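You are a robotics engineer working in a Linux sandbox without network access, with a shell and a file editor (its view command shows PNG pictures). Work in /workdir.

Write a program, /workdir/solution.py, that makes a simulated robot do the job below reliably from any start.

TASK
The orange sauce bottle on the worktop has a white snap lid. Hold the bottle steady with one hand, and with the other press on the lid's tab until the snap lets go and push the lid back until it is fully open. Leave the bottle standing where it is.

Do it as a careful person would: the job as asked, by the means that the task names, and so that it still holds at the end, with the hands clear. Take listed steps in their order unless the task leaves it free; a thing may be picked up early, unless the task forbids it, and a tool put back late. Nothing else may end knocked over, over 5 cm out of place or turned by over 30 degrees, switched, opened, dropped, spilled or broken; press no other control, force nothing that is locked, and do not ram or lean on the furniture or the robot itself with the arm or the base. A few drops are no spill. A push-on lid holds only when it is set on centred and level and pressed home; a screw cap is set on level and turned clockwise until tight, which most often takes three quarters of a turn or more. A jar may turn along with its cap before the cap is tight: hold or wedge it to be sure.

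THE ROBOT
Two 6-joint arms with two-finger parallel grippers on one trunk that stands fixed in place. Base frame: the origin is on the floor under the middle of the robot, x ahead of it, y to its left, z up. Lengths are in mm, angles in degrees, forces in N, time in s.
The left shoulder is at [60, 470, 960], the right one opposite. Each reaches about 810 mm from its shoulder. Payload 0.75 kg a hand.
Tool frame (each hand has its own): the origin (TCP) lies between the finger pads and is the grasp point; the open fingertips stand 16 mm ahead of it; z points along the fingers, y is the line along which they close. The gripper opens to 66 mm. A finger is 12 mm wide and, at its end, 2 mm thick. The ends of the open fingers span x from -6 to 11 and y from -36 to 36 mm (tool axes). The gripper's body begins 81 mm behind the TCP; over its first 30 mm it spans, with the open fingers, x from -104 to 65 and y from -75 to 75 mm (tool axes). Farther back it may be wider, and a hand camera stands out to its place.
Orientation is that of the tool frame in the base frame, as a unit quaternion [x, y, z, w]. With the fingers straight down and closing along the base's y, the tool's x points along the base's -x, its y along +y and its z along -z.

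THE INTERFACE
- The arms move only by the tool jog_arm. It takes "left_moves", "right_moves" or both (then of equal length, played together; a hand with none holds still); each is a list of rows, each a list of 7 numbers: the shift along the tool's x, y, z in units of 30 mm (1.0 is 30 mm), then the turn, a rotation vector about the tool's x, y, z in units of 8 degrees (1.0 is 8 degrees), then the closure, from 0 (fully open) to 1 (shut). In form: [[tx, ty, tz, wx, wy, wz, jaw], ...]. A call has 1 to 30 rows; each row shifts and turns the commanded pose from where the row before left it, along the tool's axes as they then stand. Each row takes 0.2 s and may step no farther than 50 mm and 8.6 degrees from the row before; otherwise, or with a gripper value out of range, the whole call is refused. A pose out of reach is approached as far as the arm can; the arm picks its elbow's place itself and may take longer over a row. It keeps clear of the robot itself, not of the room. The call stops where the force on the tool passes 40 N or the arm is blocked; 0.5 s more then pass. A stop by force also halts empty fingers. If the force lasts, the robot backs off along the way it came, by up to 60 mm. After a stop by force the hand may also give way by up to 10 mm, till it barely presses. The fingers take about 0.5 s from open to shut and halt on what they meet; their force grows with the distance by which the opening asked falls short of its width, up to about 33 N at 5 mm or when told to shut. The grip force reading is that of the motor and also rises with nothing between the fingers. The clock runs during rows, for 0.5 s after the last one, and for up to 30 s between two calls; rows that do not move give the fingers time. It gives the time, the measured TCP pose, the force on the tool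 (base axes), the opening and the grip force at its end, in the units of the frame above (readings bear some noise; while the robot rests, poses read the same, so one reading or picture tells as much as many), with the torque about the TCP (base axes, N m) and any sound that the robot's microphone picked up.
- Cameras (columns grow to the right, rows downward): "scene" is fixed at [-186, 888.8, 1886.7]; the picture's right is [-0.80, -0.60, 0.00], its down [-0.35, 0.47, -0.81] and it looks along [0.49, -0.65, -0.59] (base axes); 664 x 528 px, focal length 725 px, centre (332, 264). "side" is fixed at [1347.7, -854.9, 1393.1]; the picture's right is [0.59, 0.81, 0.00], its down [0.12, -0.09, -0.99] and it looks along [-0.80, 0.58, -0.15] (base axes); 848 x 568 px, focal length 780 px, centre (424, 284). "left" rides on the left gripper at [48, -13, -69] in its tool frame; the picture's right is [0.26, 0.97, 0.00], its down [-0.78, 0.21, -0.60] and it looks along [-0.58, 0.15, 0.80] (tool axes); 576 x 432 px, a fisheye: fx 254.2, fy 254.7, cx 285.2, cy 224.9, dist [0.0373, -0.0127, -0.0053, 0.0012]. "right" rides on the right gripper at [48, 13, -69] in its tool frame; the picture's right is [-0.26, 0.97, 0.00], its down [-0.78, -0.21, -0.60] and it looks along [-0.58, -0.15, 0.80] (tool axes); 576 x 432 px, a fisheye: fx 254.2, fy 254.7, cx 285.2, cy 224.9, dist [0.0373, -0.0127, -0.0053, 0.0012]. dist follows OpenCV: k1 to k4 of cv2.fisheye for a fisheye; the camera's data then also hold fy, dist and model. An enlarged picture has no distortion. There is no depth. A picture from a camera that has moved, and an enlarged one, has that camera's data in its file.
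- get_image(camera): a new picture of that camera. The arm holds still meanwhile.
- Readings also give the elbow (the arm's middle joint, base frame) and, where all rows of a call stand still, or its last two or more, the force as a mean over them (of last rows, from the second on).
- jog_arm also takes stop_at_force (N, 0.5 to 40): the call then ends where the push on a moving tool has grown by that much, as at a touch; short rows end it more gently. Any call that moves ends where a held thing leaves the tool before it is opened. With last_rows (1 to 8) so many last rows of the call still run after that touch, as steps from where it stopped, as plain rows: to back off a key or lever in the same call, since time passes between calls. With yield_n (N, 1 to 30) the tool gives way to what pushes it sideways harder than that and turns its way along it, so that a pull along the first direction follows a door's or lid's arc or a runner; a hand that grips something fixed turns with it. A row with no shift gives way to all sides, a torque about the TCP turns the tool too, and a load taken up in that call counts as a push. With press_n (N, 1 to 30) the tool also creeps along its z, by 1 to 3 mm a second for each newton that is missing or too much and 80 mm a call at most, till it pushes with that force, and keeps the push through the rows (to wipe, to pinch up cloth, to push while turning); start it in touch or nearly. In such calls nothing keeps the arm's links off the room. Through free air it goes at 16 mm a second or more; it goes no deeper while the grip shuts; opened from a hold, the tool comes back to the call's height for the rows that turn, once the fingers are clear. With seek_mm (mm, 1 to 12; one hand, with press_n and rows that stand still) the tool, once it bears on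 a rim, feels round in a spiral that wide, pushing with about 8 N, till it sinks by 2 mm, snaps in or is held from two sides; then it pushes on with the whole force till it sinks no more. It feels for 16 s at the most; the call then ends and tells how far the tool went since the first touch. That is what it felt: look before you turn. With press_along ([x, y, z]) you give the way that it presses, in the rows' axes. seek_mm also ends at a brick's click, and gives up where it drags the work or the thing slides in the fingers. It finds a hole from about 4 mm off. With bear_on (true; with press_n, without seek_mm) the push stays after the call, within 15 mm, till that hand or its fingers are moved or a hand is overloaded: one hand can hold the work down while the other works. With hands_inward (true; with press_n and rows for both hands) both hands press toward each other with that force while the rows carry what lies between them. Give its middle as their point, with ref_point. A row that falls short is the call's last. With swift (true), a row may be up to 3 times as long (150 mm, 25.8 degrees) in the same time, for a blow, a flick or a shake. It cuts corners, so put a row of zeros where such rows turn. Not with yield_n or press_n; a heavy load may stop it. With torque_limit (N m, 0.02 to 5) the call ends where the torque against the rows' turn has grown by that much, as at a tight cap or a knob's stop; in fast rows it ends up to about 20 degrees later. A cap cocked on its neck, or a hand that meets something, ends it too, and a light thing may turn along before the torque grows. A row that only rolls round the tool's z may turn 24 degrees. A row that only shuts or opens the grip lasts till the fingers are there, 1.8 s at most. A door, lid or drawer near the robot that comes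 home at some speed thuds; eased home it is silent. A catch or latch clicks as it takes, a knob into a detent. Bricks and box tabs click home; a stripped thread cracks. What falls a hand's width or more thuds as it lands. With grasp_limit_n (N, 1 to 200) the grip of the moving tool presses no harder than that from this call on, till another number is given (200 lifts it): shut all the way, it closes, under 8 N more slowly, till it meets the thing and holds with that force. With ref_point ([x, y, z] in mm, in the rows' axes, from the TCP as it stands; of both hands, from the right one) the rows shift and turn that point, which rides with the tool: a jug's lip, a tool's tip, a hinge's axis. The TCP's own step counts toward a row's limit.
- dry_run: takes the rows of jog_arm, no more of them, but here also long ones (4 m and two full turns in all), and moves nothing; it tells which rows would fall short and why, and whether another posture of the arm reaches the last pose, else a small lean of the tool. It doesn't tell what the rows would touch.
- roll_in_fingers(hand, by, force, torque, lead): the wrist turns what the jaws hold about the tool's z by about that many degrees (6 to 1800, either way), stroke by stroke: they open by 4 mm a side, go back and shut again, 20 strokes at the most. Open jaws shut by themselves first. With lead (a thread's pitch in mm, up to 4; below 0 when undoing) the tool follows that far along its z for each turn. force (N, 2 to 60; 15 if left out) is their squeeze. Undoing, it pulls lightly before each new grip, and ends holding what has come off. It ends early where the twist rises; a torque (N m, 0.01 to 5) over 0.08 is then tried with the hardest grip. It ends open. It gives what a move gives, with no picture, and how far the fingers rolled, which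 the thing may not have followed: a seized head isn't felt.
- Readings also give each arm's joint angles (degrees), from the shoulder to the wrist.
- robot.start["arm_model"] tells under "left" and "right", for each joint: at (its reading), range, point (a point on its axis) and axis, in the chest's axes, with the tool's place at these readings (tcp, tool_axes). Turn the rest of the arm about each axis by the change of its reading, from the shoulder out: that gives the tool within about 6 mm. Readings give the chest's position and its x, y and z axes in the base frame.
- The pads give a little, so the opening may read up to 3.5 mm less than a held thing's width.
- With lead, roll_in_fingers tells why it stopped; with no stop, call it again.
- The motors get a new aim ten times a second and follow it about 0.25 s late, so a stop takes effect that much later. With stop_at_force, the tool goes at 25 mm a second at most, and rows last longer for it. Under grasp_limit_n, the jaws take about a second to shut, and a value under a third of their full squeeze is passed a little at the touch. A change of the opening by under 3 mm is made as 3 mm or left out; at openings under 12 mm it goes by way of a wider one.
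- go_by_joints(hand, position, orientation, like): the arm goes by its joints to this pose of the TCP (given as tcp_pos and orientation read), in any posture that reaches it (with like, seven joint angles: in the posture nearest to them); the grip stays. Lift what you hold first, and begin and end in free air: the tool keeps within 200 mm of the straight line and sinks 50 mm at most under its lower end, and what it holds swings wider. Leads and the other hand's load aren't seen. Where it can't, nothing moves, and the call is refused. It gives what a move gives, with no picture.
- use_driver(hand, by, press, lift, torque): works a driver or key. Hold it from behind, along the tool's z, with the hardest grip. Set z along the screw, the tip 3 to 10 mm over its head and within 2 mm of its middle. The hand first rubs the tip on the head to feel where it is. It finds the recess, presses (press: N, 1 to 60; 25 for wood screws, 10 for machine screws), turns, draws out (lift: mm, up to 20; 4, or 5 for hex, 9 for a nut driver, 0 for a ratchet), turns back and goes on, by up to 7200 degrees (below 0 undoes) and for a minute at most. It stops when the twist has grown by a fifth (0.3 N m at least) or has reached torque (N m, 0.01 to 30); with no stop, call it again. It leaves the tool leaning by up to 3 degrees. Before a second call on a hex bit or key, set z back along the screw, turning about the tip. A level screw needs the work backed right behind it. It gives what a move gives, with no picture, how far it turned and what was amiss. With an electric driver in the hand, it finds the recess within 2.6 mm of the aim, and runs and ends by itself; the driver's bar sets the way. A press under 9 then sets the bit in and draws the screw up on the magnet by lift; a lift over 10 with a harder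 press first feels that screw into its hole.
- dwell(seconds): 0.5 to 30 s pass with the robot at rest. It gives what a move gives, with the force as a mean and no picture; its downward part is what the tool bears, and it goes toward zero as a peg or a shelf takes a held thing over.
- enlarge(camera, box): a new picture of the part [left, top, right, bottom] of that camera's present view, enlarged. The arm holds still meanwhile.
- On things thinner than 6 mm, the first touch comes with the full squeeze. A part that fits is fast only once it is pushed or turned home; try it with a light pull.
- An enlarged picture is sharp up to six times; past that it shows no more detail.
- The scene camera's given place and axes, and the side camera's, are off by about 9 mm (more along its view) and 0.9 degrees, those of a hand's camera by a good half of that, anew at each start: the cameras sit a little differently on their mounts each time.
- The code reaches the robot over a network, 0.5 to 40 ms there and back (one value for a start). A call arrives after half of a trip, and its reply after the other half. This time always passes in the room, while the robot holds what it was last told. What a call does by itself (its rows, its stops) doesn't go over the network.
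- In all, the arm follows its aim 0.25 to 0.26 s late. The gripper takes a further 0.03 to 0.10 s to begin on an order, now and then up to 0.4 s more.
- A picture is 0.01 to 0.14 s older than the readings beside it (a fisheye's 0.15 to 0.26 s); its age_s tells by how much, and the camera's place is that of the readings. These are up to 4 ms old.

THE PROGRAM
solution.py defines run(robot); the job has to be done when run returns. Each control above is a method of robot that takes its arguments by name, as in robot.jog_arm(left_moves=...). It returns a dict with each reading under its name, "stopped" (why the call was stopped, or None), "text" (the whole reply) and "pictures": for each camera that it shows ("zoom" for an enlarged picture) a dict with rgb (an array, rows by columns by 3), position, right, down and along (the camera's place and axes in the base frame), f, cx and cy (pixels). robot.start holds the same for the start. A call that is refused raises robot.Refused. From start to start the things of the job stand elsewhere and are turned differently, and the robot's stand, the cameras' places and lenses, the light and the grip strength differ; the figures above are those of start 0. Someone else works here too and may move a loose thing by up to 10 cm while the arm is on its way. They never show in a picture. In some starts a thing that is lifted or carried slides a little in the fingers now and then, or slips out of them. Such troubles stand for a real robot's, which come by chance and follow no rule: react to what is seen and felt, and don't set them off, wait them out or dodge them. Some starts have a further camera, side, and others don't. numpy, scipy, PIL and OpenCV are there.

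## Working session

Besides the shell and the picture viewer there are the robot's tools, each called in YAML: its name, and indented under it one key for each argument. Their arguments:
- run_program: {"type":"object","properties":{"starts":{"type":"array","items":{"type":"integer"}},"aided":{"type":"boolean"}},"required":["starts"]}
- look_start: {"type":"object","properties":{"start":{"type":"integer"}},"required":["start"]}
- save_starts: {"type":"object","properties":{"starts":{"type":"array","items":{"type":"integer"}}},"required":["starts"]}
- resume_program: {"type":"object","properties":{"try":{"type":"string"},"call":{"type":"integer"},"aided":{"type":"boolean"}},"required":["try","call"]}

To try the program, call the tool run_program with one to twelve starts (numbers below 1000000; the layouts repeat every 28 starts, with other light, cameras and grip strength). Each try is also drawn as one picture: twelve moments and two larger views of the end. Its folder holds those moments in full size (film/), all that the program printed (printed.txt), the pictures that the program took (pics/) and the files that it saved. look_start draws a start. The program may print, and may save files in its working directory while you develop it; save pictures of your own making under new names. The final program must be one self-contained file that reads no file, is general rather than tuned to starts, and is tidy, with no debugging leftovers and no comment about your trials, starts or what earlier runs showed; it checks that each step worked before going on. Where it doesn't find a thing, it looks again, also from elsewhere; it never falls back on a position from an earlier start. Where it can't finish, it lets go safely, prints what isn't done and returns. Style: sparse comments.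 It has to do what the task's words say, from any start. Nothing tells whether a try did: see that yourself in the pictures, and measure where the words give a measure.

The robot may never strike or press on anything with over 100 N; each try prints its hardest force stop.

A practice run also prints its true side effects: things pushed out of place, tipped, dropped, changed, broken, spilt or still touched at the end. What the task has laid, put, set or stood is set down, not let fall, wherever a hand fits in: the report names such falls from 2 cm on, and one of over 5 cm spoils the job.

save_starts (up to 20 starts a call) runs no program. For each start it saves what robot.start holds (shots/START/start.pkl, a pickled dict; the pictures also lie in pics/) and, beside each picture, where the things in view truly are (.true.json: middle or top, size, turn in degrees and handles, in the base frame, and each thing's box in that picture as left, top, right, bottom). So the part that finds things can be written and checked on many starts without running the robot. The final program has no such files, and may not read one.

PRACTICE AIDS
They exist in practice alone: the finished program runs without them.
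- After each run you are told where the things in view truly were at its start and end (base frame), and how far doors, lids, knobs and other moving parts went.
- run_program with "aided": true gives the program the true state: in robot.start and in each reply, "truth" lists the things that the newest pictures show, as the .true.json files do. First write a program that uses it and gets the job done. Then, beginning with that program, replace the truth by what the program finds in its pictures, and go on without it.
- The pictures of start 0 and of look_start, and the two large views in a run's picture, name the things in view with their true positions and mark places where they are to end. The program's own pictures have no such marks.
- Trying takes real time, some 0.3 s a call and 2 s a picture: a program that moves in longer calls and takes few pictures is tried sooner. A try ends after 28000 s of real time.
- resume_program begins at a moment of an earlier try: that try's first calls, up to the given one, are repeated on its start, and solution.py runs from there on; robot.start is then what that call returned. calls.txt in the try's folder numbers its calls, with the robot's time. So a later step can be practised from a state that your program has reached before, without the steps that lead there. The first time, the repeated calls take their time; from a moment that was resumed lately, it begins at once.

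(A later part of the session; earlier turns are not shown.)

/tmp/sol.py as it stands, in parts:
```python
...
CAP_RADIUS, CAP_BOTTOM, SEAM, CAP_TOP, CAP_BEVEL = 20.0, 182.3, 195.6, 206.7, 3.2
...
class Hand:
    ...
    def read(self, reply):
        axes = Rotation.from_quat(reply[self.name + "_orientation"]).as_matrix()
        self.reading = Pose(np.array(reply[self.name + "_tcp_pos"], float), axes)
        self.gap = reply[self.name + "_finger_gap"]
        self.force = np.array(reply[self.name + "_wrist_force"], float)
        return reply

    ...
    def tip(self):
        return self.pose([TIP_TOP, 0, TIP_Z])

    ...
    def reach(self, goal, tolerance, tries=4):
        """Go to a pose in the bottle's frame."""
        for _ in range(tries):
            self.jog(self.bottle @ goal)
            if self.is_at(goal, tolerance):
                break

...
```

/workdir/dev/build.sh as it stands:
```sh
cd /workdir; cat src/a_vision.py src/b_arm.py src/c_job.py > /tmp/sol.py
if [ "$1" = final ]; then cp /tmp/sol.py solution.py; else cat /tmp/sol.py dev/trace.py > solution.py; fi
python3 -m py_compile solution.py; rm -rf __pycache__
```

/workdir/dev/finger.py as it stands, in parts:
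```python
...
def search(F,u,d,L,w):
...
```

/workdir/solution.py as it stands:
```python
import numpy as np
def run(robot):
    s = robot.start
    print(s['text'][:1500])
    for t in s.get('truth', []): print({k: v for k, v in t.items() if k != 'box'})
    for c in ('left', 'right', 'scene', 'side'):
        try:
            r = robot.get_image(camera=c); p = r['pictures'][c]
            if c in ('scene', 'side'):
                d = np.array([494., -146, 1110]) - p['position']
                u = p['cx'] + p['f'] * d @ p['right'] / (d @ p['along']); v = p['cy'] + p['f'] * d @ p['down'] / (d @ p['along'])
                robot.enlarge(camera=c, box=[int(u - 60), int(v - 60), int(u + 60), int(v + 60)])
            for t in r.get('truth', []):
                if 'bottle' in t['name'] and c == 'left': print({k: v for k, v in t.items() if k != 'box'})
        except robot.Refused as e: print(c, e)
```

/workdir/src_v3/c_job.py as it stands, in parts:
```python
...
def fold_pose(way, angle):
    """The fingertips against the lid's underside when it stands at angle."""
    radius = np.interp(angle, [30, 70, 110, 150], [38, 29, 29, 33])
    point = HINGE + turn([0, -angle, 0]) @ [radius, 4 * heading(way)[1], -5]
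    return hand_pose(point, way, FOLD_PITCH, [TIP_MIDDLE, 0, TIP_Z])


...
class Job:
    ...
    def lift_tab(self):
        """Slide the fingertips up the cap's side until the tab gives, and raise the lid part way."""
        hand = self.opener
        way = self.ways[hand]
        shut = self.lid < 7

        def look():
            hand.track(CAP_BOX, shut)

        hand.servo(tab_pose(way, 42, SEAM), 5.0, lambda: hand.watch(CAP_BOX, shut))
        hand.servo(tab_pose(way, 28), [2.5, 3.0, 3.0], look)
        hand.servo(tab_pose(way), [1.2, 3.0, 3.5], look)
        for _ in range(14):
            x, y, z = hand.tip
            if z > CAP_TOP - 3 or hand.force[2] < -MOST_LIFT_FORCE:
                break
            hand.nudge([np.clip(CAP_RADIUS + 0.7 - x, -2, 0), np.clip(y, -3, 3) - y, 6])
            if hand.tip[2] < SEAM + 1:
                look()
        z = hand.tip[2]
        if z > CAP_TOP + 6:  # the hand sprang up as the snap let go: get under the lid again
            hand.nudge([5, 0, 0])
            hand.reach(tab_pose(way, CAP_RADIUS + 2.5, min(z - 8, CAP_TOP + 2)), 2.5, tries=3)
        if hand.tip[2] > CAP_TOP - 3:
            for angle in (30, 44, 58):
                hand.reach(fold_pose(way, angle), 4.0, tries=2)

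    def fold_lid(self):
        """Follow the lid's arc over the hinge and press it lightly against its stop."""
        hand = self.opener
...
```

resume_program:
  try: "024_start1402"
  call: 46
  aided: true

```text
start 1402: the program ran to its end; ended at 65 s after 6 calls; force stops 0; side effects: ketchup is still touched; picture: runs/026_start1402/film.png
truly, at the start (base frame, mm): burger sauce bottle middle [494.0, -146.0, 1012.0], turned 100.0 degrees; burger sauce bottle flip lid middle [494.0, -146.0, 1114.0], turned to -0.0 degrees (shut 0.0, open 150.0)
truly, at the end (base frame, mm): burger sauce bottle middle [492.0, -146.0, 1012.0], turned 100.0 degrees; burger sauce bottle flip lid middle [485.0, -147.0, 1126.0], turned to 36.3 degrees (shut 0.0, open 150.0)
truly, parts that move: burger sauce bottle flip lid turns from 0 (shut) to 150 (open) degrees: -0 at the start, -0 to 36.3 on the way, 36.3 at the end; casserole drawer slides from 0 (shut) to 456 (open) mm: 0 at the start, 0 to 0 on the way, 0 at the end
time_s: 64.9
left_tcp_pos: [486.3, -144.8, 1072.9]
left_orientation: [0.628, -0.25, 0.697, 0.24]
left_wrist_force: [-2.7, 1.2, 19.6]
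left_still pressing with: 18
left_ft_torque: [0.64, -0.1, -0.23]
left_finger_gap: 47.0
left_finger_force: 25.7
left_joint angles: [60.4, 48.3, 0.0, 53.0, -128.8, 25.5, -52.9]
left_elbow: [189.8, 241.0, 1115.0]
right_tcp_pos: [514.3, -151.1, 1108.1]
right_orientation: [0.444, 0.615, 0.385, -0.526]
right_wrist_force: [33.0, 5.2, -7.6]
right_ft_torque: [0.0, 0.06, 0.28]
right_finger_gap: 0.0
right_finger_force: 21.5
right_joint angles: [14.3, 38.2, 0.0, 55.8, 81.2, 93.0, 85.1]
right_elbow: [285.0, -413.2, 1159.0]
right joints allow a turn about the tool's z of: [90.0, -260.0]
chest position: [-0.0, -0.0, 960.0]
chest axes: [[1.0, 0.0, 0.0002], [0.0, 1.0, -0.0001], [-0.0002, 0.0001, 1.0]]
{'name': 'burger sauce bottle', 'centre': [492.0, -146.0, 1012.0], 'size': [82.0, 52.0, 195.0], 'yaw': 100.0, 'tilt': 1, 'foot_top_z': [914.0, 1110.0]}
{'name': 'burger sauce bottle flip lid', 'centre': [485.0, -147.0, 1126.0], 'handles': [[504.0, -144.0, 1136.0]], 'moves': 'turns', 'axis': [0.18, -0.98, 0.0], 'pivot': [471.0, -150.0, 1111.0], 'now': 36.3, 'shut_open': [0.0, 150.0]}
{'name': 'casserole drawer', 'centre': [555.0, -225.0, 745.0], 'handles': [[298.0, -225.0, 768.0]], 'moves': 'slides', 'axis': [-1.0, 0.0, 0.0], 'now': 0.0, 'shut_open': [0.0, 456.0]}
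{'name': 'burger sauce bottle', 'centre': [492.0, -146.0, 1012.0], 'size': [82.0, 52.0, 195.0], 'yaw': 100.0, 'tilt': 1, 'foot_top_z': [914.0, 1110.0]}
{'name': 'burger sauce bottle flip lid', 'centre': [485.0, -147.0, 1126.0], 'handles': [[504.0, -144.0, 1136.0]], 'moves': 'turns', 'axis': [0.18, -0.98, 0.0], 'pivot': [471.0, -150.0, 1111.0], 'now': 36.3, 'shut_open': [0.0, 150.0]}
```

```bash
cd /workdir && ls runs/026_start1402/pics | grep png; python3 - <<'E'
from PIL import Image
import glob
fs=sorted(glob.glob('runs/026_start1402/pics/*.png'))
L=[f for f in fs if 'left' in f][-1]; R=[f for f in fs if 'right' in f][-1]; Z=[f for f in fs if 'zoom' in f][-2:]
ims=[Image.open(f).convert('RGB') for f in [L,R]+Z]
ims[0]=ims[0].crop((130,0,440,300)); ims[1]=ims[1].crop((150,80,430,360))
ims=[i.resize((int(i.width*700/i.height),700),Image.LANCZOS) for i in ims]
W=Image.new('RGB',(1440,1400))
for k,i in enumerate(ims): W.paste(i,(720*(k%2),700*(k//2)))
W.save('/tmp/m1.png')
E
```

```text
058_left.png
059_right.png
060_scene.png
061_zoom.png
062_side.png
063_zoom.png
```

View /tmp/m1.png

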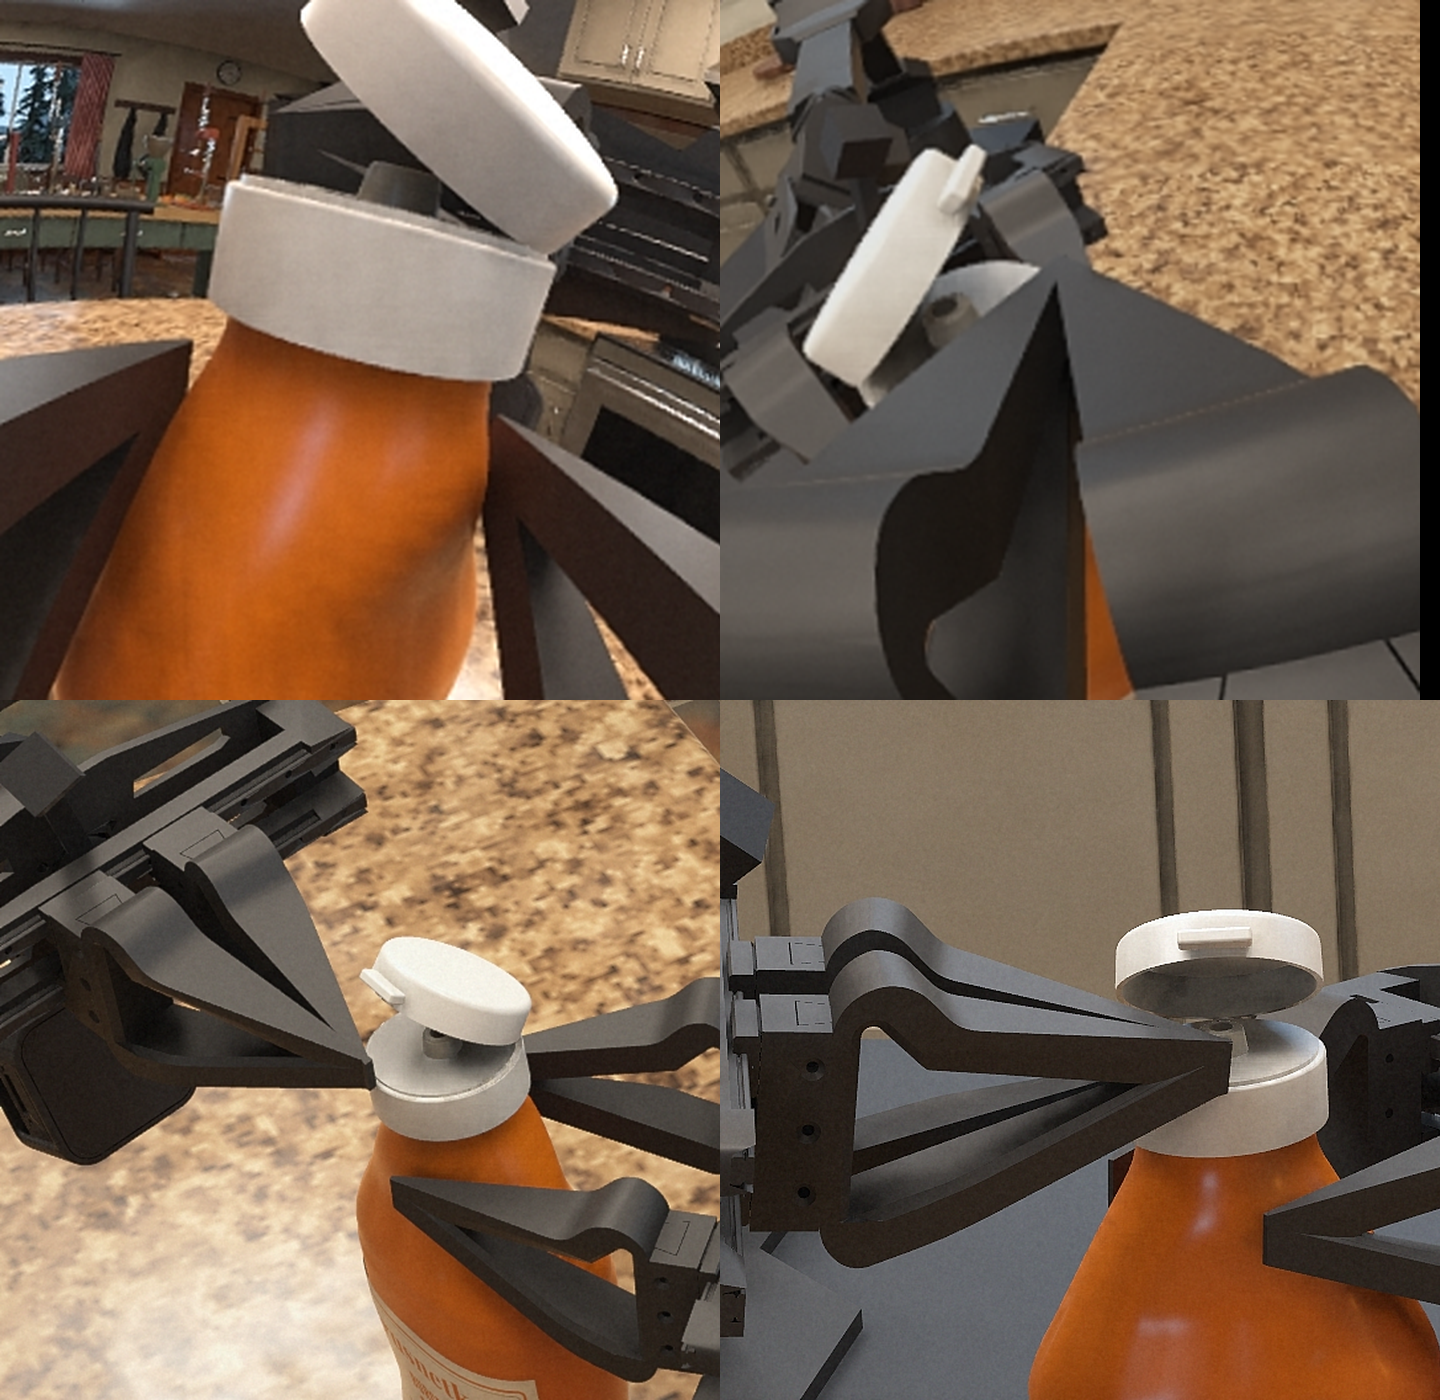

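```bash
cd /workdir && cat dev/lifts.py; python3 - <<'E'
import re,glob,numpy as np
for f in sorted(glob.glob('runs/02[1235]*/trace.txt')+glob.glob('runs/019*/trace.txt')):
    L=open(f).read().split('\n')
    for i,x in enumerate(L):
        if '== lift_tab' in x:
            j=i-1; rows=[]
            while 'grip' not in L[j] and 'inspect' not in L[j]:
                m=re.search(r'jog . tip \[(.*?)\] err \[(.*?)\] F \[(.*?)\].* L(\S+)$',L[j])
                if m: rows.append((np.array(m[1].split(),float),np.array(m[2].split(),float),np.array(m[3].split(),float),m[4]))
                j-=1
            rows=rows[::-1]
            k=max(n for n,r in enumerate(rows) if r[0][2]<196 and r[0][0]<25) if any(r[0][2]<196 and r[0][0]<25 for r in rows) else 0
            nxt=[y for y in L[i:] if '  lid ' in y][:1]
            print(f[5:-10],' '.join(f"({r[0][0]:.0f},{r[0][2]:.0f}{'' if r[3]=='None' else '|%.0f'%float(r[3])})" for r in rows[k:]),'->',nxt[0].split()[-6] if nxt else '')
E
```

```text
import re,glob,sys,numpy as np
for f in sorted(sum((glob.glob(f'/workdir/runs/{a}*/trace.txt') for a in sys.argv[1:]),[])):
    L=open(f).read().split('\n')
    for i,l in enumerate(L):
        if '== lift_tab' in l:
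            j=i-1;out=[]
            while 'track' not in L[j]:
                m=re.search(r'tip \[(.*?)\] err \[(.*?)\]',L[j])
                if m: t=np.array(m[1].split(),float); e=np.array(m[2].split(),float); out.append(f'({t[0]:.0f},{t[2]:.0f}){e[2]:+.0f}')
                j-=1
            print(f[14:-10],' '.join(out[::-1]))
019_start10 (19,196|-0) (19,198|2) (19,207|14) (13,220|34) (6,224|45) (1,226|53) -> lid
019_start12 (20,195|2) (15,214|29) (19,223|34) (24,205|34) (16,207|34) (16,217|36) (8,224|51) (1,226|61) -> lid
019_start14 (18,195|1) (18,199|8) (18,208|19) (12,218|32) (16,221|34) (10,231|43) (6,224|47) (0,228|56) -> lid
019_start3 (21,195|0) (21,196|0) (21,196|1) (23,218|22) (27,217|22) (23,211|22) (15,216|31) (9,224|45) (-0,227|60) -> lid
019_start5 (22,191|-0) (21,197|0) (20,197|0) (20,198|1) (19,215|22) (24,215|22) (23,210|22) (23,206|22) (14,214|26) (8,225|44) (1,226|52) -> lid
019_start6 (20,192|-0) (19,197|0) (18,197|0) (19,197|1) (18,216|24) (22,217|24) (22,210|24) (22,208|24) (14,215|26) (9,224|41) (0,228|56) -> lid
019_start7 (21,196|0) (20,196|0) (20,196|1) (21,215|22) (27,216|22) (24,212|22) (22,206|22) (15,216|32) (9,223|45) (1,231|60) (1,227|60) -> lid
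019_start8 (22,195|1) (20,212|24) (14,222|40) (15,216|42) (10,221|45) (1,228|63) -> lid
021_start39 (21,191) (20,196) (19,206) (15,221) (10,229) (6,227) (-0,231) (-1,224) -> 60.0
021_start41 (22,193) (21,197) (20,210) (15,222) (16,219) (7,223) (0,231) (-0,228) -> 58.0
021_start45 (21,196) (21,196) (20,220) (27,220) (24,213) (23,210) (16,217) (8,223) (1,227) -> 76.0
021_start47 (19,195) (19,197) (20,218) (26,216) (23,210) (16,222) (16,222) (7,217) (7,217) (0,229) -> 58.0
021_start58 (20,192) (21,197) (20,208) (14,222) (14,222) (6,226) (-2,234) (-0,228) -> 66.0
021_start69 (21,187) (20,198) (19,209) (15,224) (14,216) (10,232) (7,228) (1,231) -> 60.0
022_start52 (19,195) (22,218) (29,218) (24,217) (24,209) (16,219) (8,223) (0,228) -> 62.0
022_start53 (20,196) (19,197) (19,209) (15,224) (15,224) (7,224) (0,229) -> 60.0
022_start54 (21,195) (22,209) (16,226) (18,206) (7,224) (-1,228) -> 66.0
022_start55 (20,196) (19,197) (18,197) (20,216) (28,218) (24,209) (22,207) (15,221) (9,228) (6,221) (0,226) -> 58.0
022_start56 (22,192) (21,196) (20,196) (20,196) (22,218) (28,221) (20,205) (22,210) (14,224) (14,220) (7,227) (-0,231) (0,228) -> 64.0
022_start57 (19,196) (20,216) (24,213) (22,208) (14,217) (8,224) (0,226) -> 60.0
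022_start59 (20,190) (18,198) (16,216) (19,221) (24,210) (15,216) (6,219) (7,222) (0,228) (-0,226) -> 56.0
022_start60 (20,195) (21,204) (16,221) (10,229) (8,223) (-1,226) -> 62.0
022_start61 (21,190) (18,199) (17,206) (12,225) (11,217) (7,231) (7,230) (-1,232) (-1,229) -> 58.0
022_start62 (22,194) (21,197) (21,216) (29,218) (25,210) (22,208) (15,212) (15,221) (7,227) (1,229) -> 62.0
022_start75 (21,196) (20,197) (20,197) (22,217) (29,218) (24,216) (21,208) (22,205) (17,218) (8,227) (-1,225) -> 56.0
022_start97 (20,196) (18,198) (18,215) (24,217) (22,212) (22,202) (23,207) (15,219) (10,223) (1,226) -> 54.0
023_start10 (20,191|-0) (20,197|0) (20,198|1) (19,212|20) (14,222|30) (13,225|32) (6,226|46) (2,229|54) -> 56.0
023_start12 (19,194|1) (16,216|30) (16,223|35) (22,210|35) (12,217|38) (9,225|48) (1,229|60) -> 60.0
023_start14 (19,196|1) (18,204|14) (13,223|38) (16,221|38) (9,220|39) (1,227|55) -> 58.0
023_start3 (20,196|0) (20,196|1) (23,213|19) (30,214|19) (25,212|19) (23,208|19) (21,203|19) -> 20.0
023_start3 (21,190|18) (22,197|18) (20,204|18) (15,220|36) (15,219|36) (8,225|48) (1,226|58) -> 60.0
023_start5 (20,189|-0) (19,197|0) (18,197|1) (20,218|24) (26,222|24) (24,213|24) (23,211|24) (13,220|32) (7,222|44) (-1,225|55) -> 56.0
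023_start6 (20,193|-0) (19,198|0) (19,212|19) (14,226|34) (16,223|34) (9,221|39) (-1,229|57) -> 60.0
023_start7 (21,195|0) (20,197|1) (20,210|19) (17,222|29) (17,221|28) (7,224|47) (-0,227|59) -> 62.0
023_start8 (22,195|0) (22,203|10) (20,212|24) (15,214|31) (9,230|53) (9,222|54) (0,229|63) -> 66.0
025_start1402 (23,193|-0) (22,197|1) (23,198|2) (21,209|18) (12,235|51) (17,213|52) (8,220|54) (2,227|68) -> 68.0
025_start1404 (21,192|-0) (20,196|0) (20,206|13) (14,226|29) (15,220|29) (10,229|38) (6,223|44) (-1,233|59) (1,231|59) -> 60.0
```

```bash
cd /workdir && python3 - <<'E'
from PIL import Image
fs=[f'runs/024_start1404/pics/{n}_zoom.png' for n in ('038','051','063','076','093','116')]
ims=[Image.open(f).convert('RGB').resize((450,450),Image.LANCZOS) for f in fs]
W=Image.new('RGB',(1350,900))
for k,i in enumerate(ims): W.paste(i,(450*(k%3),450*(k//3)))
W.save('/tmp/m1.png')
E
```

```text
(no output)
```

View /tmp/m1.png

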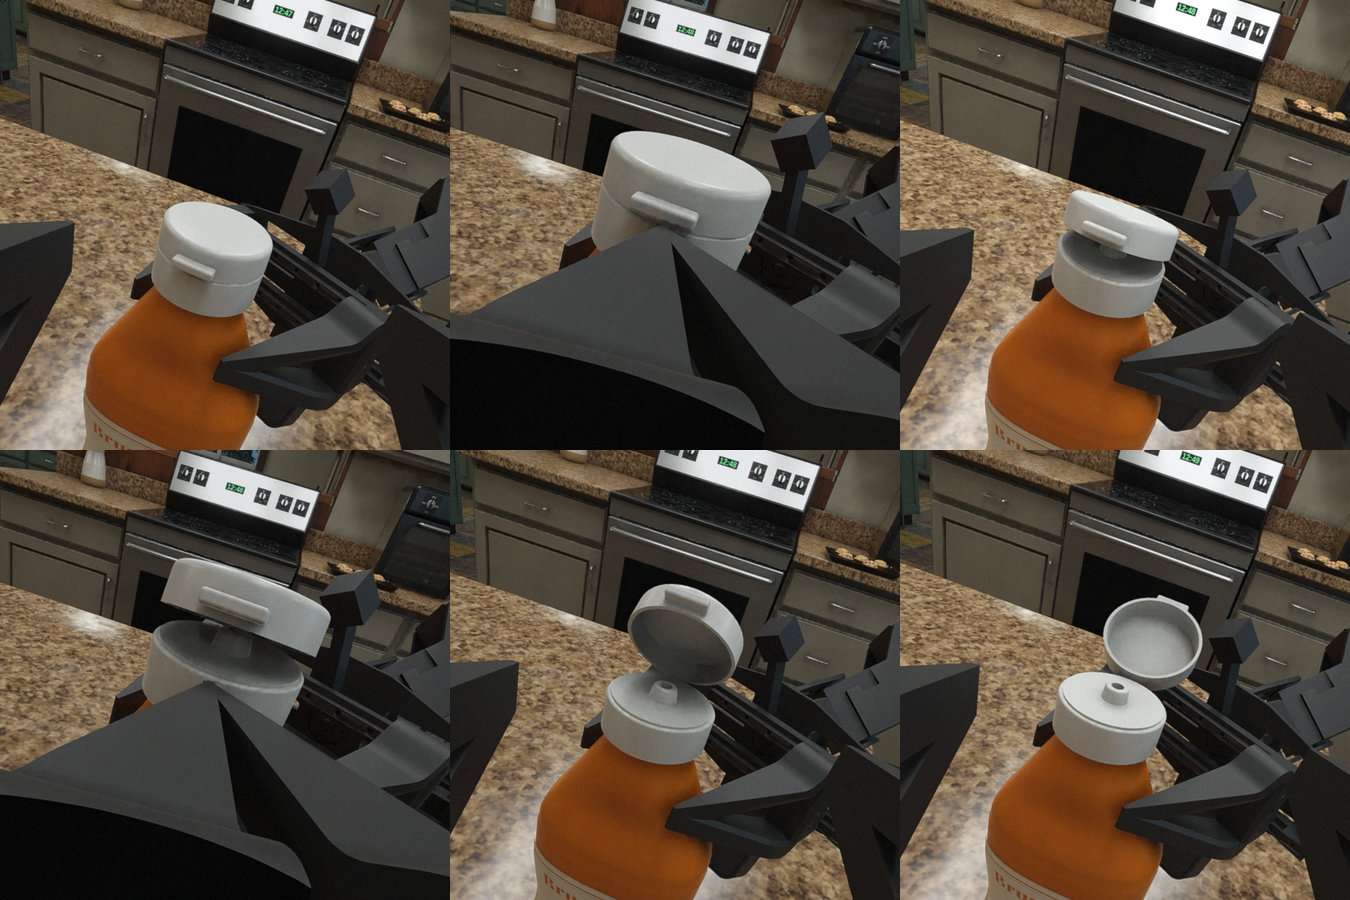

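```bash
cd /workdir && python3 - <<'E'
p='src/c_job.py'; s=open(p).read()
old="""        if hand.tip[2] > CAP_TOP - 3:
            for angle in (30, 44, 58):
                hand.reach(fold_pose(way, angle), 4.0, tries=2)
"""
new="""        if hand.tip[2] > CAP_TOP - 3:
            hand.reach(fold_pose(way, 30), 4.0, tries=1)
        if hand.tip[2] > CAP_TOP + 3:  # the fingertips are clear of the collar
            for angle in (44, 58):
                hand.reach(fold_pose(way, angle), 4.0, tries=2)
"""
assert old in s
open(p,'w').write(s.replace(old,new))
E
sh dev/build.sh
```

```text
(no output)
```

run_program:
  starts: [1430,1458,1486,1412,1413,1414,1415,1416,1417,1418,1419,1420]
  aided: true

```text
start 1430: the program ran to its end; ended at 120 s after 87 calls; force stops 0; side effects: none; picture: runs/027_start1430/film.png
truly, at the start (base frame, mm): burger sauce bottle middle [494.0, -146.0, 1012.0], turned 100.0 degrees; burger sauce bottle flip lid middle [494.0, -146.0, 1114.0], turned to -0.0 degrees (shut 0.0, open 150.0)
truly, at the end (base frame, mm): burger sauce bottle middle [489.0, -151.0, 1012.0], turned 102.0 degrees; burger sauce bottle flip lid middle [450.0, -159.0, 1118.0], turned to 150.0 degrees (shut 0.0, open 150.0)
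truly, parts that move: burger sauce bottle flip lid turns from 0 (shut) to 150 (open) degrees: -0 at the start, -0 to 150 on the way, 150 at the end; casserole drawer slides from 0 (shut) to 456 (open) mm: 0 at the start, 0 to 0 on the way, 0 at the end
right psi -82 hold -51; 0/-0.0 66/65.5 148/150.0 148/150.0 The bottle stands and its lid is fully open (seen at 148 degrees).

start 1458: the program ran to its end; ended at 117 s after 86 calls; force stops 0; side effects: none; picture: runs/027_start1458/film.png
truly, at the start (base frame, mm): burger sauce bottle middle [494.0, -146.0, 1012.0], turned 100.0 degrees; burger sauce bottle flip lid middle [494.0, -146.0, 1114.0], turned to -0.0 degrees (shut 0.0, open 150.0)
truly, at the end (base frame, mm): burger sauce bottle middle [493.0, -149.0, 1012.0], turned 101.0 degrees; burger sauce bottle flip lid middle [454.0, -156.0, 1118.0], turned to 150.0 degrees (shut 0.0, open 150.0)
truly, parts that move: burger sauce bottle flip lid turns from 0 (shut) to 150 (open) degrees: -0 at the start, -0 to 150 on the way, 150 at the end; casserole drawer slides from 0 (shut) to 456 (open) mm: 0 at the start, 0 to 0 on the way, 0 at the end
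right psi -82 hold -51; 2/-0.0 60/60.1 148/150.0 148/150.0 The bottle stands and its lid is fully open (seen at 148 degrees).

start 1486: the program ran to its end; ended at 115 s after 83 calls; force stops 0; side effects: none; picture: runs/027_start1486/film.png
truly, at the start (base frame, mm): burger sauce bottle middle [494.0, -146.0, 1012.0], turned 100.0 degrees; burger sauce bottle flip lid middle [494.0, -146.0, 1114.0], turned to -0.0 degrees (shut 0.0, open 150.0)
truly, at the end (base frame, mm): burger sauce bottle middle [494.0, -147.0, 1012.0], turned 100.0 degrees; burger sauce bottle flip lid middle [455.0, -154.0, 1118.0], turned to 150.0 degrees (shut 0.0, open 150.0)
truly, parts that move: burger sauce bottle flip lid turns from 0 (shut) to 150 (open) degrees: -0 at the start, -0 to 150 on the way, 150 at the end; casserole drawer slides from 0 (shut) to 456 (open) mm: 0 at the start, 0 to 0 on the way, 0 at the end
right psi -81 hold -51; 0/-0.0 70/70.3 148/150.0 148/150.0 The bottle stands and its lid is fully open (seen at 148 degrees).

start 1412: the program ran to its end; ended at 159 s after 127 calls; force stops 0; side effects: none; picture: runs/027_start1412/film.png
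truly, at the start (base frame, mm): burger sauce bottle middle [510.0, -34.0, 1012.0], turned 117.0 degrees; burger sauce bottle flip lid middle [510.0, -34.0, 1114.0], turned to -0.0 degrees (shut 0.0, open 150.0)
truly, at the end (base frame, mm): burger sauce bottle middle [512.0, -36.0, 1012.0], turned 111.0 degrees; burger sauce bottle flip lid middle [476.0, -50.0, 1118.0], turned to 150.0 degrees (shut 0.0, open 150.0)
truly, parts that move: burger sauce bottle flip lid turns from 0 (shut) to 150 (open) degrees: -0 at the start, -0 to 150 on the way, 150 at the end; casserole drawer slides from 0 (shut) to 456 (open) mm: 0 at the start, 0 to 0 on the way, 0 at the end
left psi 64 hold 33; 2/-0.0 0/-0.0 58/55.9 148/150.0 148/150.0 The bottle stands and its lid is fully open (seen at 148 degrees).

start 1413: the program ran to its end; ended at 111 s after 83 calls; force stops 0; side effects: none; picture: runs/027_start1413/film.png
truly, at the start (base frame, mm): burger sauce bottle middle [316.0, -184.0, 1012.0], turned -84.0 degrees; burger sauce bottle flip lid middle [316.0, -184.0, 1114.0], turned to -0.0 degrees (shut 0.0, open 150.0)
truly, at the end (base frame, mm): burger sauce bottle middle [315.0, -184.0, 1012.0], turned -84.0 degrees; burger sauce bottle flip lid middle [355.0, -180.0, 1118.0], turned to 150.0 degrees (shut 0.0, open 150.0)
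truly, parts that move: burger sauce bottle flip lid turns from 0 (shut) to 150 (open) degrees: -0 at the start, -0 to 150 on the way, 150 at the end; casserole drawer slides from 0 (shut) to 456 (open) mm: 0 at the start, 0 to 0 on the way, 0 at the end
right psi 19 hold 87; 2/-0.0 54/52.2 150/150.0 150/150.0 The bottle stands and its lid is fully open (seen at 150 degrees).

start 1414: the program ran to its end; ended at 119 s after 90 calls; force stops 0; side effects: none; picture: runs/027_start1414/film.png
truly, at the start (base frame, mm): burger sauce bottle middle [567.0, 46.0, 1012.0], turned -11.0 degrees; burger sauce bottle flip lid middle [567.0, 46.0, 1114.0], turned to -0.0 degrees (shut 0.0, open 150.0)
truly, at the end (base frame, mm): burger sauce bottle middle [568.0, 46.0, 1012.0], turned -12.0 degrees; burger sauce bottle flip lid middle [576.0, 84.0, 1118.0], turned to 150.0 degrees (shut 0.0, open 150.0)
truly, parts that move: burger sauce bottle flip lid turns from 0 (shut) to 150 (open) degrees: -0 at the start, -0 to 150 on the way, 150 at the end
right psi -22 hold 44; 2/-0.0 58/56.7 150/150.0 148/150.0 The bottle stands and its lid is fully open (seen at 148 degrees).

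start 1415: the program ran to its end; ended at 112 s after 82 calls; force stops 0; side effects: none; picture: runs/027_start1415/film.png
truly, at the start (base frame, mm): burger sauce bottle middle [383.0, -120.0, 1012.0], turned -137.0 degrees; burger sauce bottle flip lid middle [383.0, -120.0, 1114.0], turned to -0.0 degrees (shut 0.0, open 150.0)
truly, at the end (base frame, mm): burger sauce bottle middle [387.0, -118.0, 1012.0], turned -137.0 degrees; burger sauce bottle flip lid middle [414.0, -147.0, 1118.0], turned to 150.0 degrees (shut 0.0, open 150.0)
truly, parts that move: burger sauce bottle flip lid turns from 0 (shut) to 150 (open) degrees: -0 at the start, -0 to 150 on the way, 150 at the end; casserole drawer slides from 0 (shut) to 456 (open) mm: 0 at the start, 0 to 0 on the way, 0 at the end
left psi 2 hold -67; 2/-0.0 50/50.2 150/150.0 148/150.0 The bottle stands and its lid is fully open (seen at 148 degrees).

start 1416: the program ran to its end; ended at 113 s after 83 calls; force stops 0; side effects: none; picture: runs/027_start1416/film.png
truly, at the start (base frame, mm): burger sauce bottle middle [481.0, -23.0, 1012.0], turned 35.0 degrees; burger sauce bottle flip lid middle [481.0, -23.0, 1114.0], turned to -0.0 degrees (shut 0.0, open 150.0)
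truly, at the end (base frame, mm): burger sauce bottle middle [482.0, -22.0, 1012.0], turned 35.0 degrees; burger sauce bottle flip lid middle [459.0, 10.0, 1118.0], turned to 150.0 degrees (shut 0.0, open 150.0)
truly, parts that move: burger sauce bottle flip lid turns from 0 (shut) to 150 (open) degrees: -0 at the start, -0 to 150 on the way, 150 at the end
right psi -32 hold 36; 0/-0.0 62/58.8 146/150.0 148/150.0 The bottle stands and its lid is fully open (seen at 148 degrees).

start 1417: the program ran to its end; ended at 177 s after 117 calls; force stops 0; side effects: none; picture: runs/027_start1417/film.png
truly, at the start (base frame, mm): burger sauce bottle middle [599.0, 55.0, 1012.0], turned -78.0 degrees; burger sauce bottle flip lid middle [599.0, 55.0, 1114.0], turned to -0.0 degrees (shut 0.0, open 150.0)
truly, at the end (base frame, mm): burger sauce bottle middle [596.0, 55.0, 1012.0], turned -82.0 degrees; burger sauce bottle flip lid middle [635.0, 61.0, 1118.0], turned to 150.0 degrees (shut 0.0, open 150.0)
truly, parts that move: burger sauce bottle flip lid turns from 0 (shut) to 150 (open) degrees: -0 at the start, -0 to 150 on the way, 150 at the end; pot drawer slides from 0 (shut) to 456 (open) mm: 0 at the start, 0 to 0 on the way, 0 at the end
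left psi -65 hold -135; 2/-0.0 74/73.3 150/150.0 150/150.0 The bottle stands and its lid is fully open (seen at 150 degrees).

start 1418: the program ran to its end; ended at 114 s after 85 calls; force stops 0; side effects: none; picture: runs/027_start1418/film.png
truly, at the start (base frame, mm): burger sauce bottle middle [413.0, 15.0, 1012.0], turned 58.0 degrees; burger sauce bottle flip lid middle [413.0, 15.0, 1114.0], turned to -0.0 degrees (shut 0.0, open 150.0)
truly, at the end (base frame, mm): burger sauce bottle middle [411.0, 15.0, 1012.0], turned 59.0 degrees; burger sauce bottle flip lid middle [377.0, 35.0, 1118.0], turned to 150.0 degrees (shut 0.0, open 150.0)
truly, parts that move: burger sauce bottle flip lid turns from 0 (shut) to 150 (open) degrees: -0 at the start, -0 to 150 on the way, 150 at the end; casserole drawer slides from 0 (shut) to 456 (open) mm: 0 at the start, 0 to 0 on the way, 0 at the end
right psi -43 hold -36; 2/-0.0 58/57.1 148/150.0 148/150.0 The bottle stands and its lid is fully open (seen at 148 degrees).

start 1419: the program ran to its end; ended at 119 s after 88 calls; force stops 0; side effects: none; picture: runs/027_start1419/film.png
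truly, at the start (base frame, mm): burger sauce bottle middle [524.0, 63.0, 1012.0], turned -46.0 degrees; burger sauce bottle flip lid middle [524.0, 63.0, 1114.0], turned to -0.0 degrees (shut 0.0, open 150.0)
truly, at the end (base frame, mm): burger sauce bottle middle [524.0, 62.0, 1012.0], turned -47.0 degrees; burger sauce bottle flip lid middle [553.0, 89.0, 1118.0], turned to 150.0 degrees (shut 0.0, open 150.0)
truly, parts that move: burger sauce bottle flip lid turns from 0 (shut) to 150 (open) degrees: -0 at the start, -0 to 150 on the way, 150 at the end; casserole drawer slides from 0 (shut) to 456 (open) mm: 0 at the start, 0 to 0 on the way, 0 at the end
right psi 25 hold 84; 0/-0.0 54/51.8 148/150.0 146/150.0 The bottle stands and its lid is fully open (seen at 146 degrees).

start 1420: the program ran to its end; ended at 130 s after 95 calls; force stops 0; side effects: none; picture: runs/027_start1420/film.png
truly, at the start (base frame, mm): burger sauce bottle middle [435.0, -23.0, 1012.0], turned 154.0 degrees; burger sauce bottle flip lid middle [435.0, -23.0, 1114.0], turned to -0.0 degrees (shut 0.0, open 150.0)
truly, at the end (base frame, mm): burger sauce bottle middle [434.0, -24.0, 1012.0], turned 156.0 degrees; burger sauce bottle flip lid middle [418.0, -61.0, 1118.0], turned to 150.0 degrees (shut 0.0, open 150.0)
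truly, parts that move: burger sauce bottle flip lid turns from 0 (shut) to 150 (open) degrees: -0 at the start, -0 to 150 on the way, 150 at the end; casserole drawer slides from 0 (shut) to 456 (open) mm: 0 at the start, 0 to 0 on the way, 0 at the end
left psi 23 hold -33; 2/-0.0 56/55.7 148/150.0 148/150.0 The bottle stands and its lid is fully open (seen at 148 degrees).
```

```bash
cd /workdir && awk '/take_hold/{f=1} f' runs/027_start1412/trace.txt | cut -c1-165 | head -62
```

```text
[ 32  44.8] == take_hold gap 44.7 [ -5.3  -4.  167.2] B[512, -36, 1012] y112 t1 L-0.0
[ 33  44.8]  track q 0.80 0.95 moved [ 0.5 -2.2  0.3] turn [ 0.4 -0.5 -4.4]
[ 34  47.1]   jog l tip [ 19.5  57.2 232.8] err [-2.5 -0.1  6.6] F [-18.3  11.   -3.6] lag [ 0.1 -0.3 -0.5] B[513, -35, 1012] y112 t1 L-0.0
[ 35  48.5]   jog l tip [ 23.7  57.1 228.2] err [ 1.5 -0.1  2. ] F [ 0.4 -0.4  3.9] lag [-0.  -0.3  0.5] B[512, -36, 1012] y112 t1 L-0.0
[ 35  48.5]   grip l tip [ 23.7  57.1 228.2] F [ 0.4 -0.4  3.9] gap 65.9 B[512, -36, 1012] y112 t1 L-0.0
[ 36  48.5]  track q 0.80 0.95 moved [ 3.4  1.5 -0.3] turn [-0.2  0.1 -1.2]
[ 37  48.5]  lid 2.0 2.0 peak 0.59 margin 0.44
[ 37  48.5] == inspect seen 2.0 B[512, -36, 1012] y112 t1 L-0.0
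[ 38  50.7]   grip l tip [ 19.3  56.2 227.2] F [-7.1  2.   1.8] gap 0.0 B[512, -36, 1012] y112 t1 L-0.0
[ 39  52.9]   jog l tip [ 40.8  -3.4 197.9] err [-1.1 -1.5  2.4] F [-24.7  16.1  -2.4] lag [ 0.1 -0.4 -0.4] B[512, -36, 1012] y112 t1 L-0.0
[ 40  52.9]  track q 0.00 0.95 moved [ 1.2 -1.8 -1.3] turn [ 0.4 -0.5  0.1]
[ 41  54.5]   jog l tip [ 29.5  -2.  190.2] err [ 1.6 -0.2  0.5] F [ 29.4 -16.5  -1. ] lag [ 0.1 -3.7 -0. ] B[512, -36, 1012] y112 t1 L-0.0
[ 42  54.5]  track q 0.00 0.94 moved [-0.7  0.2 -0.5] turn [-0.  -0.1 -0.1]
[ 43  56.0]   jog l tip [ 19.5  -1.9 189.5] err [-1.6 -0.  -0.1] F [ 27.5 -15.7  -0.9] lag [ 0.1 -3.3 -0. ] B[512, -36, 1012] y112 t1 L-0.0
[ 44  57.4]   jog l tip [ 24.7  -2.5 190.3] err [ 3.7 -0.7  0.6] F [-23.6  14.6  -2.8] lag [ 0.1 -0.4  0.5] B[512, -36, 1012] y112 t1 L-0.0
[ 45  58.7]   jog l tip [ 22.9  -0.8 189.9] err [1.8 1.1 0.3] F [ 27.7 -16.7  -0.1] lag [ 0.3 -2.8 -0. ] B[512, -36, 1012] y112 t1 L-0.0
[ 46  60.0]   jog l tip [ 22.2  -1.1 194.8] err [1.3 0.7 5.1] F [-16.2   9.7  -3.4] lag [ 0.4 -1.  -0.2] B[512, -36, 1012] y112 t1 L-0.0
[ 47  60.0]  track q 0.00 0.91 moved [-0.6  0.1  0.7] turn [ 0. -0.  0.]
[ 48  61.5]   jog l tip [ 20.5  -2.9 190.2] err [-0.4 -1.   0.6] F [ 9.9 -3.9  2.6] lag [ 0.4 -1.1  0.3] B[512, -36, 1012] y112 t1 L-0.0
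[ 49  61.5]  track q 0.00 0.86 moved [7.  5.  0.8] turn [ 0.3  1.4 -0.1]
[ 50  63.0]   jog l tip [ 21.3  -2.8 190.9] err [ 0.2 -1.   1.2] F [-20.7  10.8  -2.2] lag [-0.3 -0.3 -1. ] B[512, -36, 1012] y112 t1 L-0.0
[ 51  63.0]  track q 0.00 0.86 moved [2.8 2.4 0.3] turn [ 0.2  0.5 -0.1]
[ 52  64.4]   jog l tip [ 20.   -1.5 193.8] err [-0.9  0.3  4.1] F [-23.6  13.1  -1.6] lag [-0.3 -0.  -0.9] B[512, -36, 1012] y112 t1 L-0.0
[ 53  65.8]   jog l tip [ 21.4  -2.1 184.9] err [ 0.4 -0.2 -4.5] F [-14.5   8.1   0.8] lag [-0.2 -0.4  0.3] B[512, -36, 1012] y112 t1 L-0.0
[ 54  67.1]   jog l tip [ 20.1  -2.6 185.5] err [-0.9 -0.7 -3.9] F [12.2 -6.2 -5. ] lag [ 0.1 -3.3  0.6] B[512, -36, 1012] y112 t1 L-0.0
[ 55  68.5]   jog l tip [ 20.5  -2.4 190.8] err [-0.4 -0.6  1.2] F [ 18.3 -10.5  -2.5] lag [-0.2 -3.5  0.8] B[512, -36, 1012] y112 t1 L-0.0
[ 56  68.5]  track q 0.00 0.86 moved [1.3 0.7 0.3] turn [-0.1  0.4 -0.1]
[ 57  69.9]   jog l tip [ 19.8  -2.6 204.2] err [ 0.1 -0.1  7.4] F [ 4.4 -1.6 -7.5] lag [-0.2 -3.2 -0.5] B[512, -36, 1012] y112 t1 L-0.0
[ 58  71.5]   jog l tip [ 16.6  -4.3 213.9] err [ 1.2 -0.1 -3.3] F [-18.4  11.1  -6.5] lag [ 0.1 -0.2 -1.6] B[512, -36, 1012] y112 t1 L-0.0
[ 59  72.8]   jog l tip [  6.4  -4.3 223.7] err [-1.9 -0.2  0.7] F [ 0.6  0.1 -7.2] lag [ 0.1 -3.   0.5] B[512, -36, 1012] y112 t1 L-0.0
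[ 60  74.2]   jog l tip [ -0.   -3.8 225.7] err [-0.8  0.3 -1.1] F [ 29.  -17.3   3.4] lag [ 0.2 -3.2 -0. ] B[512, -36, 1012] y112 t1 L-0.0
[ 60  74.2] == lift_tab  B[512, -36, 1012] y112 t1 L-0.0
[ 61  75.7]   jog l tip [ 17.4  -5.1 231.1] err [ 2.2 -1.2 -0.6] F [-23.8  12.8  -5.4] lag [-0.2 -0.4 -1.1] B[512, -36, 1012] y112 t1 L-0.0
[ 62  77.8]   jog l tip [ 23.7  56.7 220. ] err [ 1.4 -0.4 -5.8] F [ 22.8 -12.4   1.5] lag [-0.1 -3.1 -0. ] B[512, -36, 1012] y112 t1 L-0.0
[ 63  79.6]   grip l tip [ 23.9  57.5 219.6] F [ 24.3 -13.3   1.1] gap 65.9 B[512, -36, 1012] y112 t0 L-0.0
[ 64  79.6]  track q 0.85 0.98 moved [-9.7 -6.9 -0.2] turn [-0.9 -1.5  0.4]
[ 65  79.6]  lid 0.0 0.0 peak 0.61 margin 0.25
[ 65  79.6] == inspect seen 0.0 B[512, -36, 1012] y112 t0 L-0.0
[ 66  81.8]   grip l tip [ 34.3  63.7 221.2] F [ 8.5 -5.7 -3.6] gap 0.0 B[512, -36, 1012] y112 t0 L-0.0
[ 67  84.0]   jog l tip [ 41.   -2.7 194.9] err [-0.8 -0.8 -0.6] F [-24.5  16.3  -1.7] lag [ 0.1 -0.4  0.6] B[512, -36, 1012] y112 t0 L-0.0
[ 68  84.0]  track q 0.00 0.95 moved [ 1.1 -2.1 -0.6] turn [ 0.3 -0.5  0. ]
[ 69  85.4]   jog l tip [ 27.4  -1.7 191.4] err [-0.6  0.1  1.7] F [ 28.6 -16.5  -0.5] lag [ 0.1 -2.8 -0. ] B[512, -36, 1012] y112 t0 L-0.0
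[ 70  85.4]  track q 0.00 0.92 moved [-1.3  0.3 -0.6] turn [ 0.2 -0.  -0. ]
[ 71  86.9]   jog l tip [ 20.2  -1.9 192. ] err [-0.8 -0.1  2.3] F [ 27.3 -15.   -0.5] lag [ 0.1 -2.8 -0. ] B[512, -36, 1012] y112 t0 L-0.0
[ 72  86.9]  track q 0.00 0.91 moved [-0.2 -0.   0.4] turn [-0.  0. -0.]
[ 73  88.4]   jog l tip [ 20.6  -2.6 196.1] err [-0.1 -1.  -1.4] F [ 4.9 -3.7 -9.1] lag [ 0.  -2.8 -1. ] B[512, -36, 1012] y112 t0 L0.5
[ 74  88.4]  track q 0.00 0.88 moved [4.8 3.1 1.2] turn [ 0.2  1.1 -0.1]
[ 75  89.8]   jog l tip [ 15.6  -5.2 195. ] err [-0.8 -2.1 -6.1] F [ 28.8 -18.8  -3.1] lag [-0.4 -3.4 -0.1] B[512, -36, 1012] y112 t0 L0.3
[ 76  89.8]  track q 0.00 0.88 moved [0.9 0.9 0.2] turn [ 0.   0.5 -0.1]
[ 77  91.3]   jog l tip [ 14.8  -4.5 195.4] err [-0.6 -1.5 -5.5] F [ 30.2 -21.5  -4.6] lag [-0.4 -3.7 -0. ] B[512, -36, 1012] y112 t0 L0.5
[ 78  91.3]  track q 0.00 0.88 moved [-0.3  0.6  0.2] turn [-0.2  0.2 -0.1]
[ 79  92.7]   jog l tip [ 15.1  -4.7 196.8] err [-0.4 -1.7 -4.5] F [  5.6  -6.7 -12.8] lag [-0.4 -4.  -0.8] B[512, -36, 1012] y112 t0 L2.5
[ 80  94.0]   jog l tip [ 14.2   0.7 221.9] err [-0.8  3.5 18.7] F [ 9.7 -7.8 -3.6] lag [-0.3 -2.7 -0.5] B[512, -36, 1012] y112 t0 L27.8
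[ 81  95.4]   jog l tip [ 19.7   1.7 228.5] err [0.5 1.  6.5] F [-24.5  13.2  -4.3] lag [-0.2 -0.4 -0.2] B[512, -36, 1012] y112 t0 L27.8
[ 82  96.9]   jog l tip [ 21.5  -1.3 212.2] err [-0.9  0.5  3.4] F [-17.4   9.9  -1. ] lag [-0.2 -0.4 -1.1] B[512, -36, 1012] y112 t0 L27.8
[ 83  98.4]   jog l tip [ 21.6  -1.5 209.3] err [-0.9  0.3  0.5] F [-12.4   7.    1.1] lag [-0.2 -0.4 -1.1] B[512, -36, 1012] y112 t0 L27.7
[ 84  99.9]   jog l tip [ 14.1  -5.7 213.9] err [-1.1 -1.6 -3.3] F [ 1.9 -0.3 -7.8] lag [ 0.1 -3.3 -1.2] B[512, -36, 1012] y112 t0 L28.1
[ 85 101.2]   jog l tip [  8.9  -3.9 220.3] err [ 0.6  0.3 -2.8] F [ 28.3 -17.2   1.8] lag [ 0.3 -3.8 -0. ] B[512, -36, 1012] y112 t0 L39.1
[ 86 102.6]   jog l tip [  0.3  -2.9 226.3] err [-0.6  1.3 -0.3] F [ 27.6 -16.4   2.9] lag [ 0.1 -3.2 -0. ] B[512, -36, 1012] y112 t0 L54.8
[ 86 102.6] == lift_tab  B[512, -36, 1012] y112 t0 L54.8
[ 87 104.1]   jog l tip [ 16.   -5.8 232.3] err [ 0.6 -2.9 -0.1] F [-26.7  15.2  -6.4] lag [-0.4 -0.4 -0.5] B[512, -36, 1012] y112 t0 L55.9
[ 88 106.3]   jog l tip [ 22.8  57.4 224.9] err [ 0.5  0.3 -1.1] F [ 23.8 -14.    1.4] lag [-0.3 -2.9 -0. ] B[512, -36, 1012] y112 t0 L55.9
```

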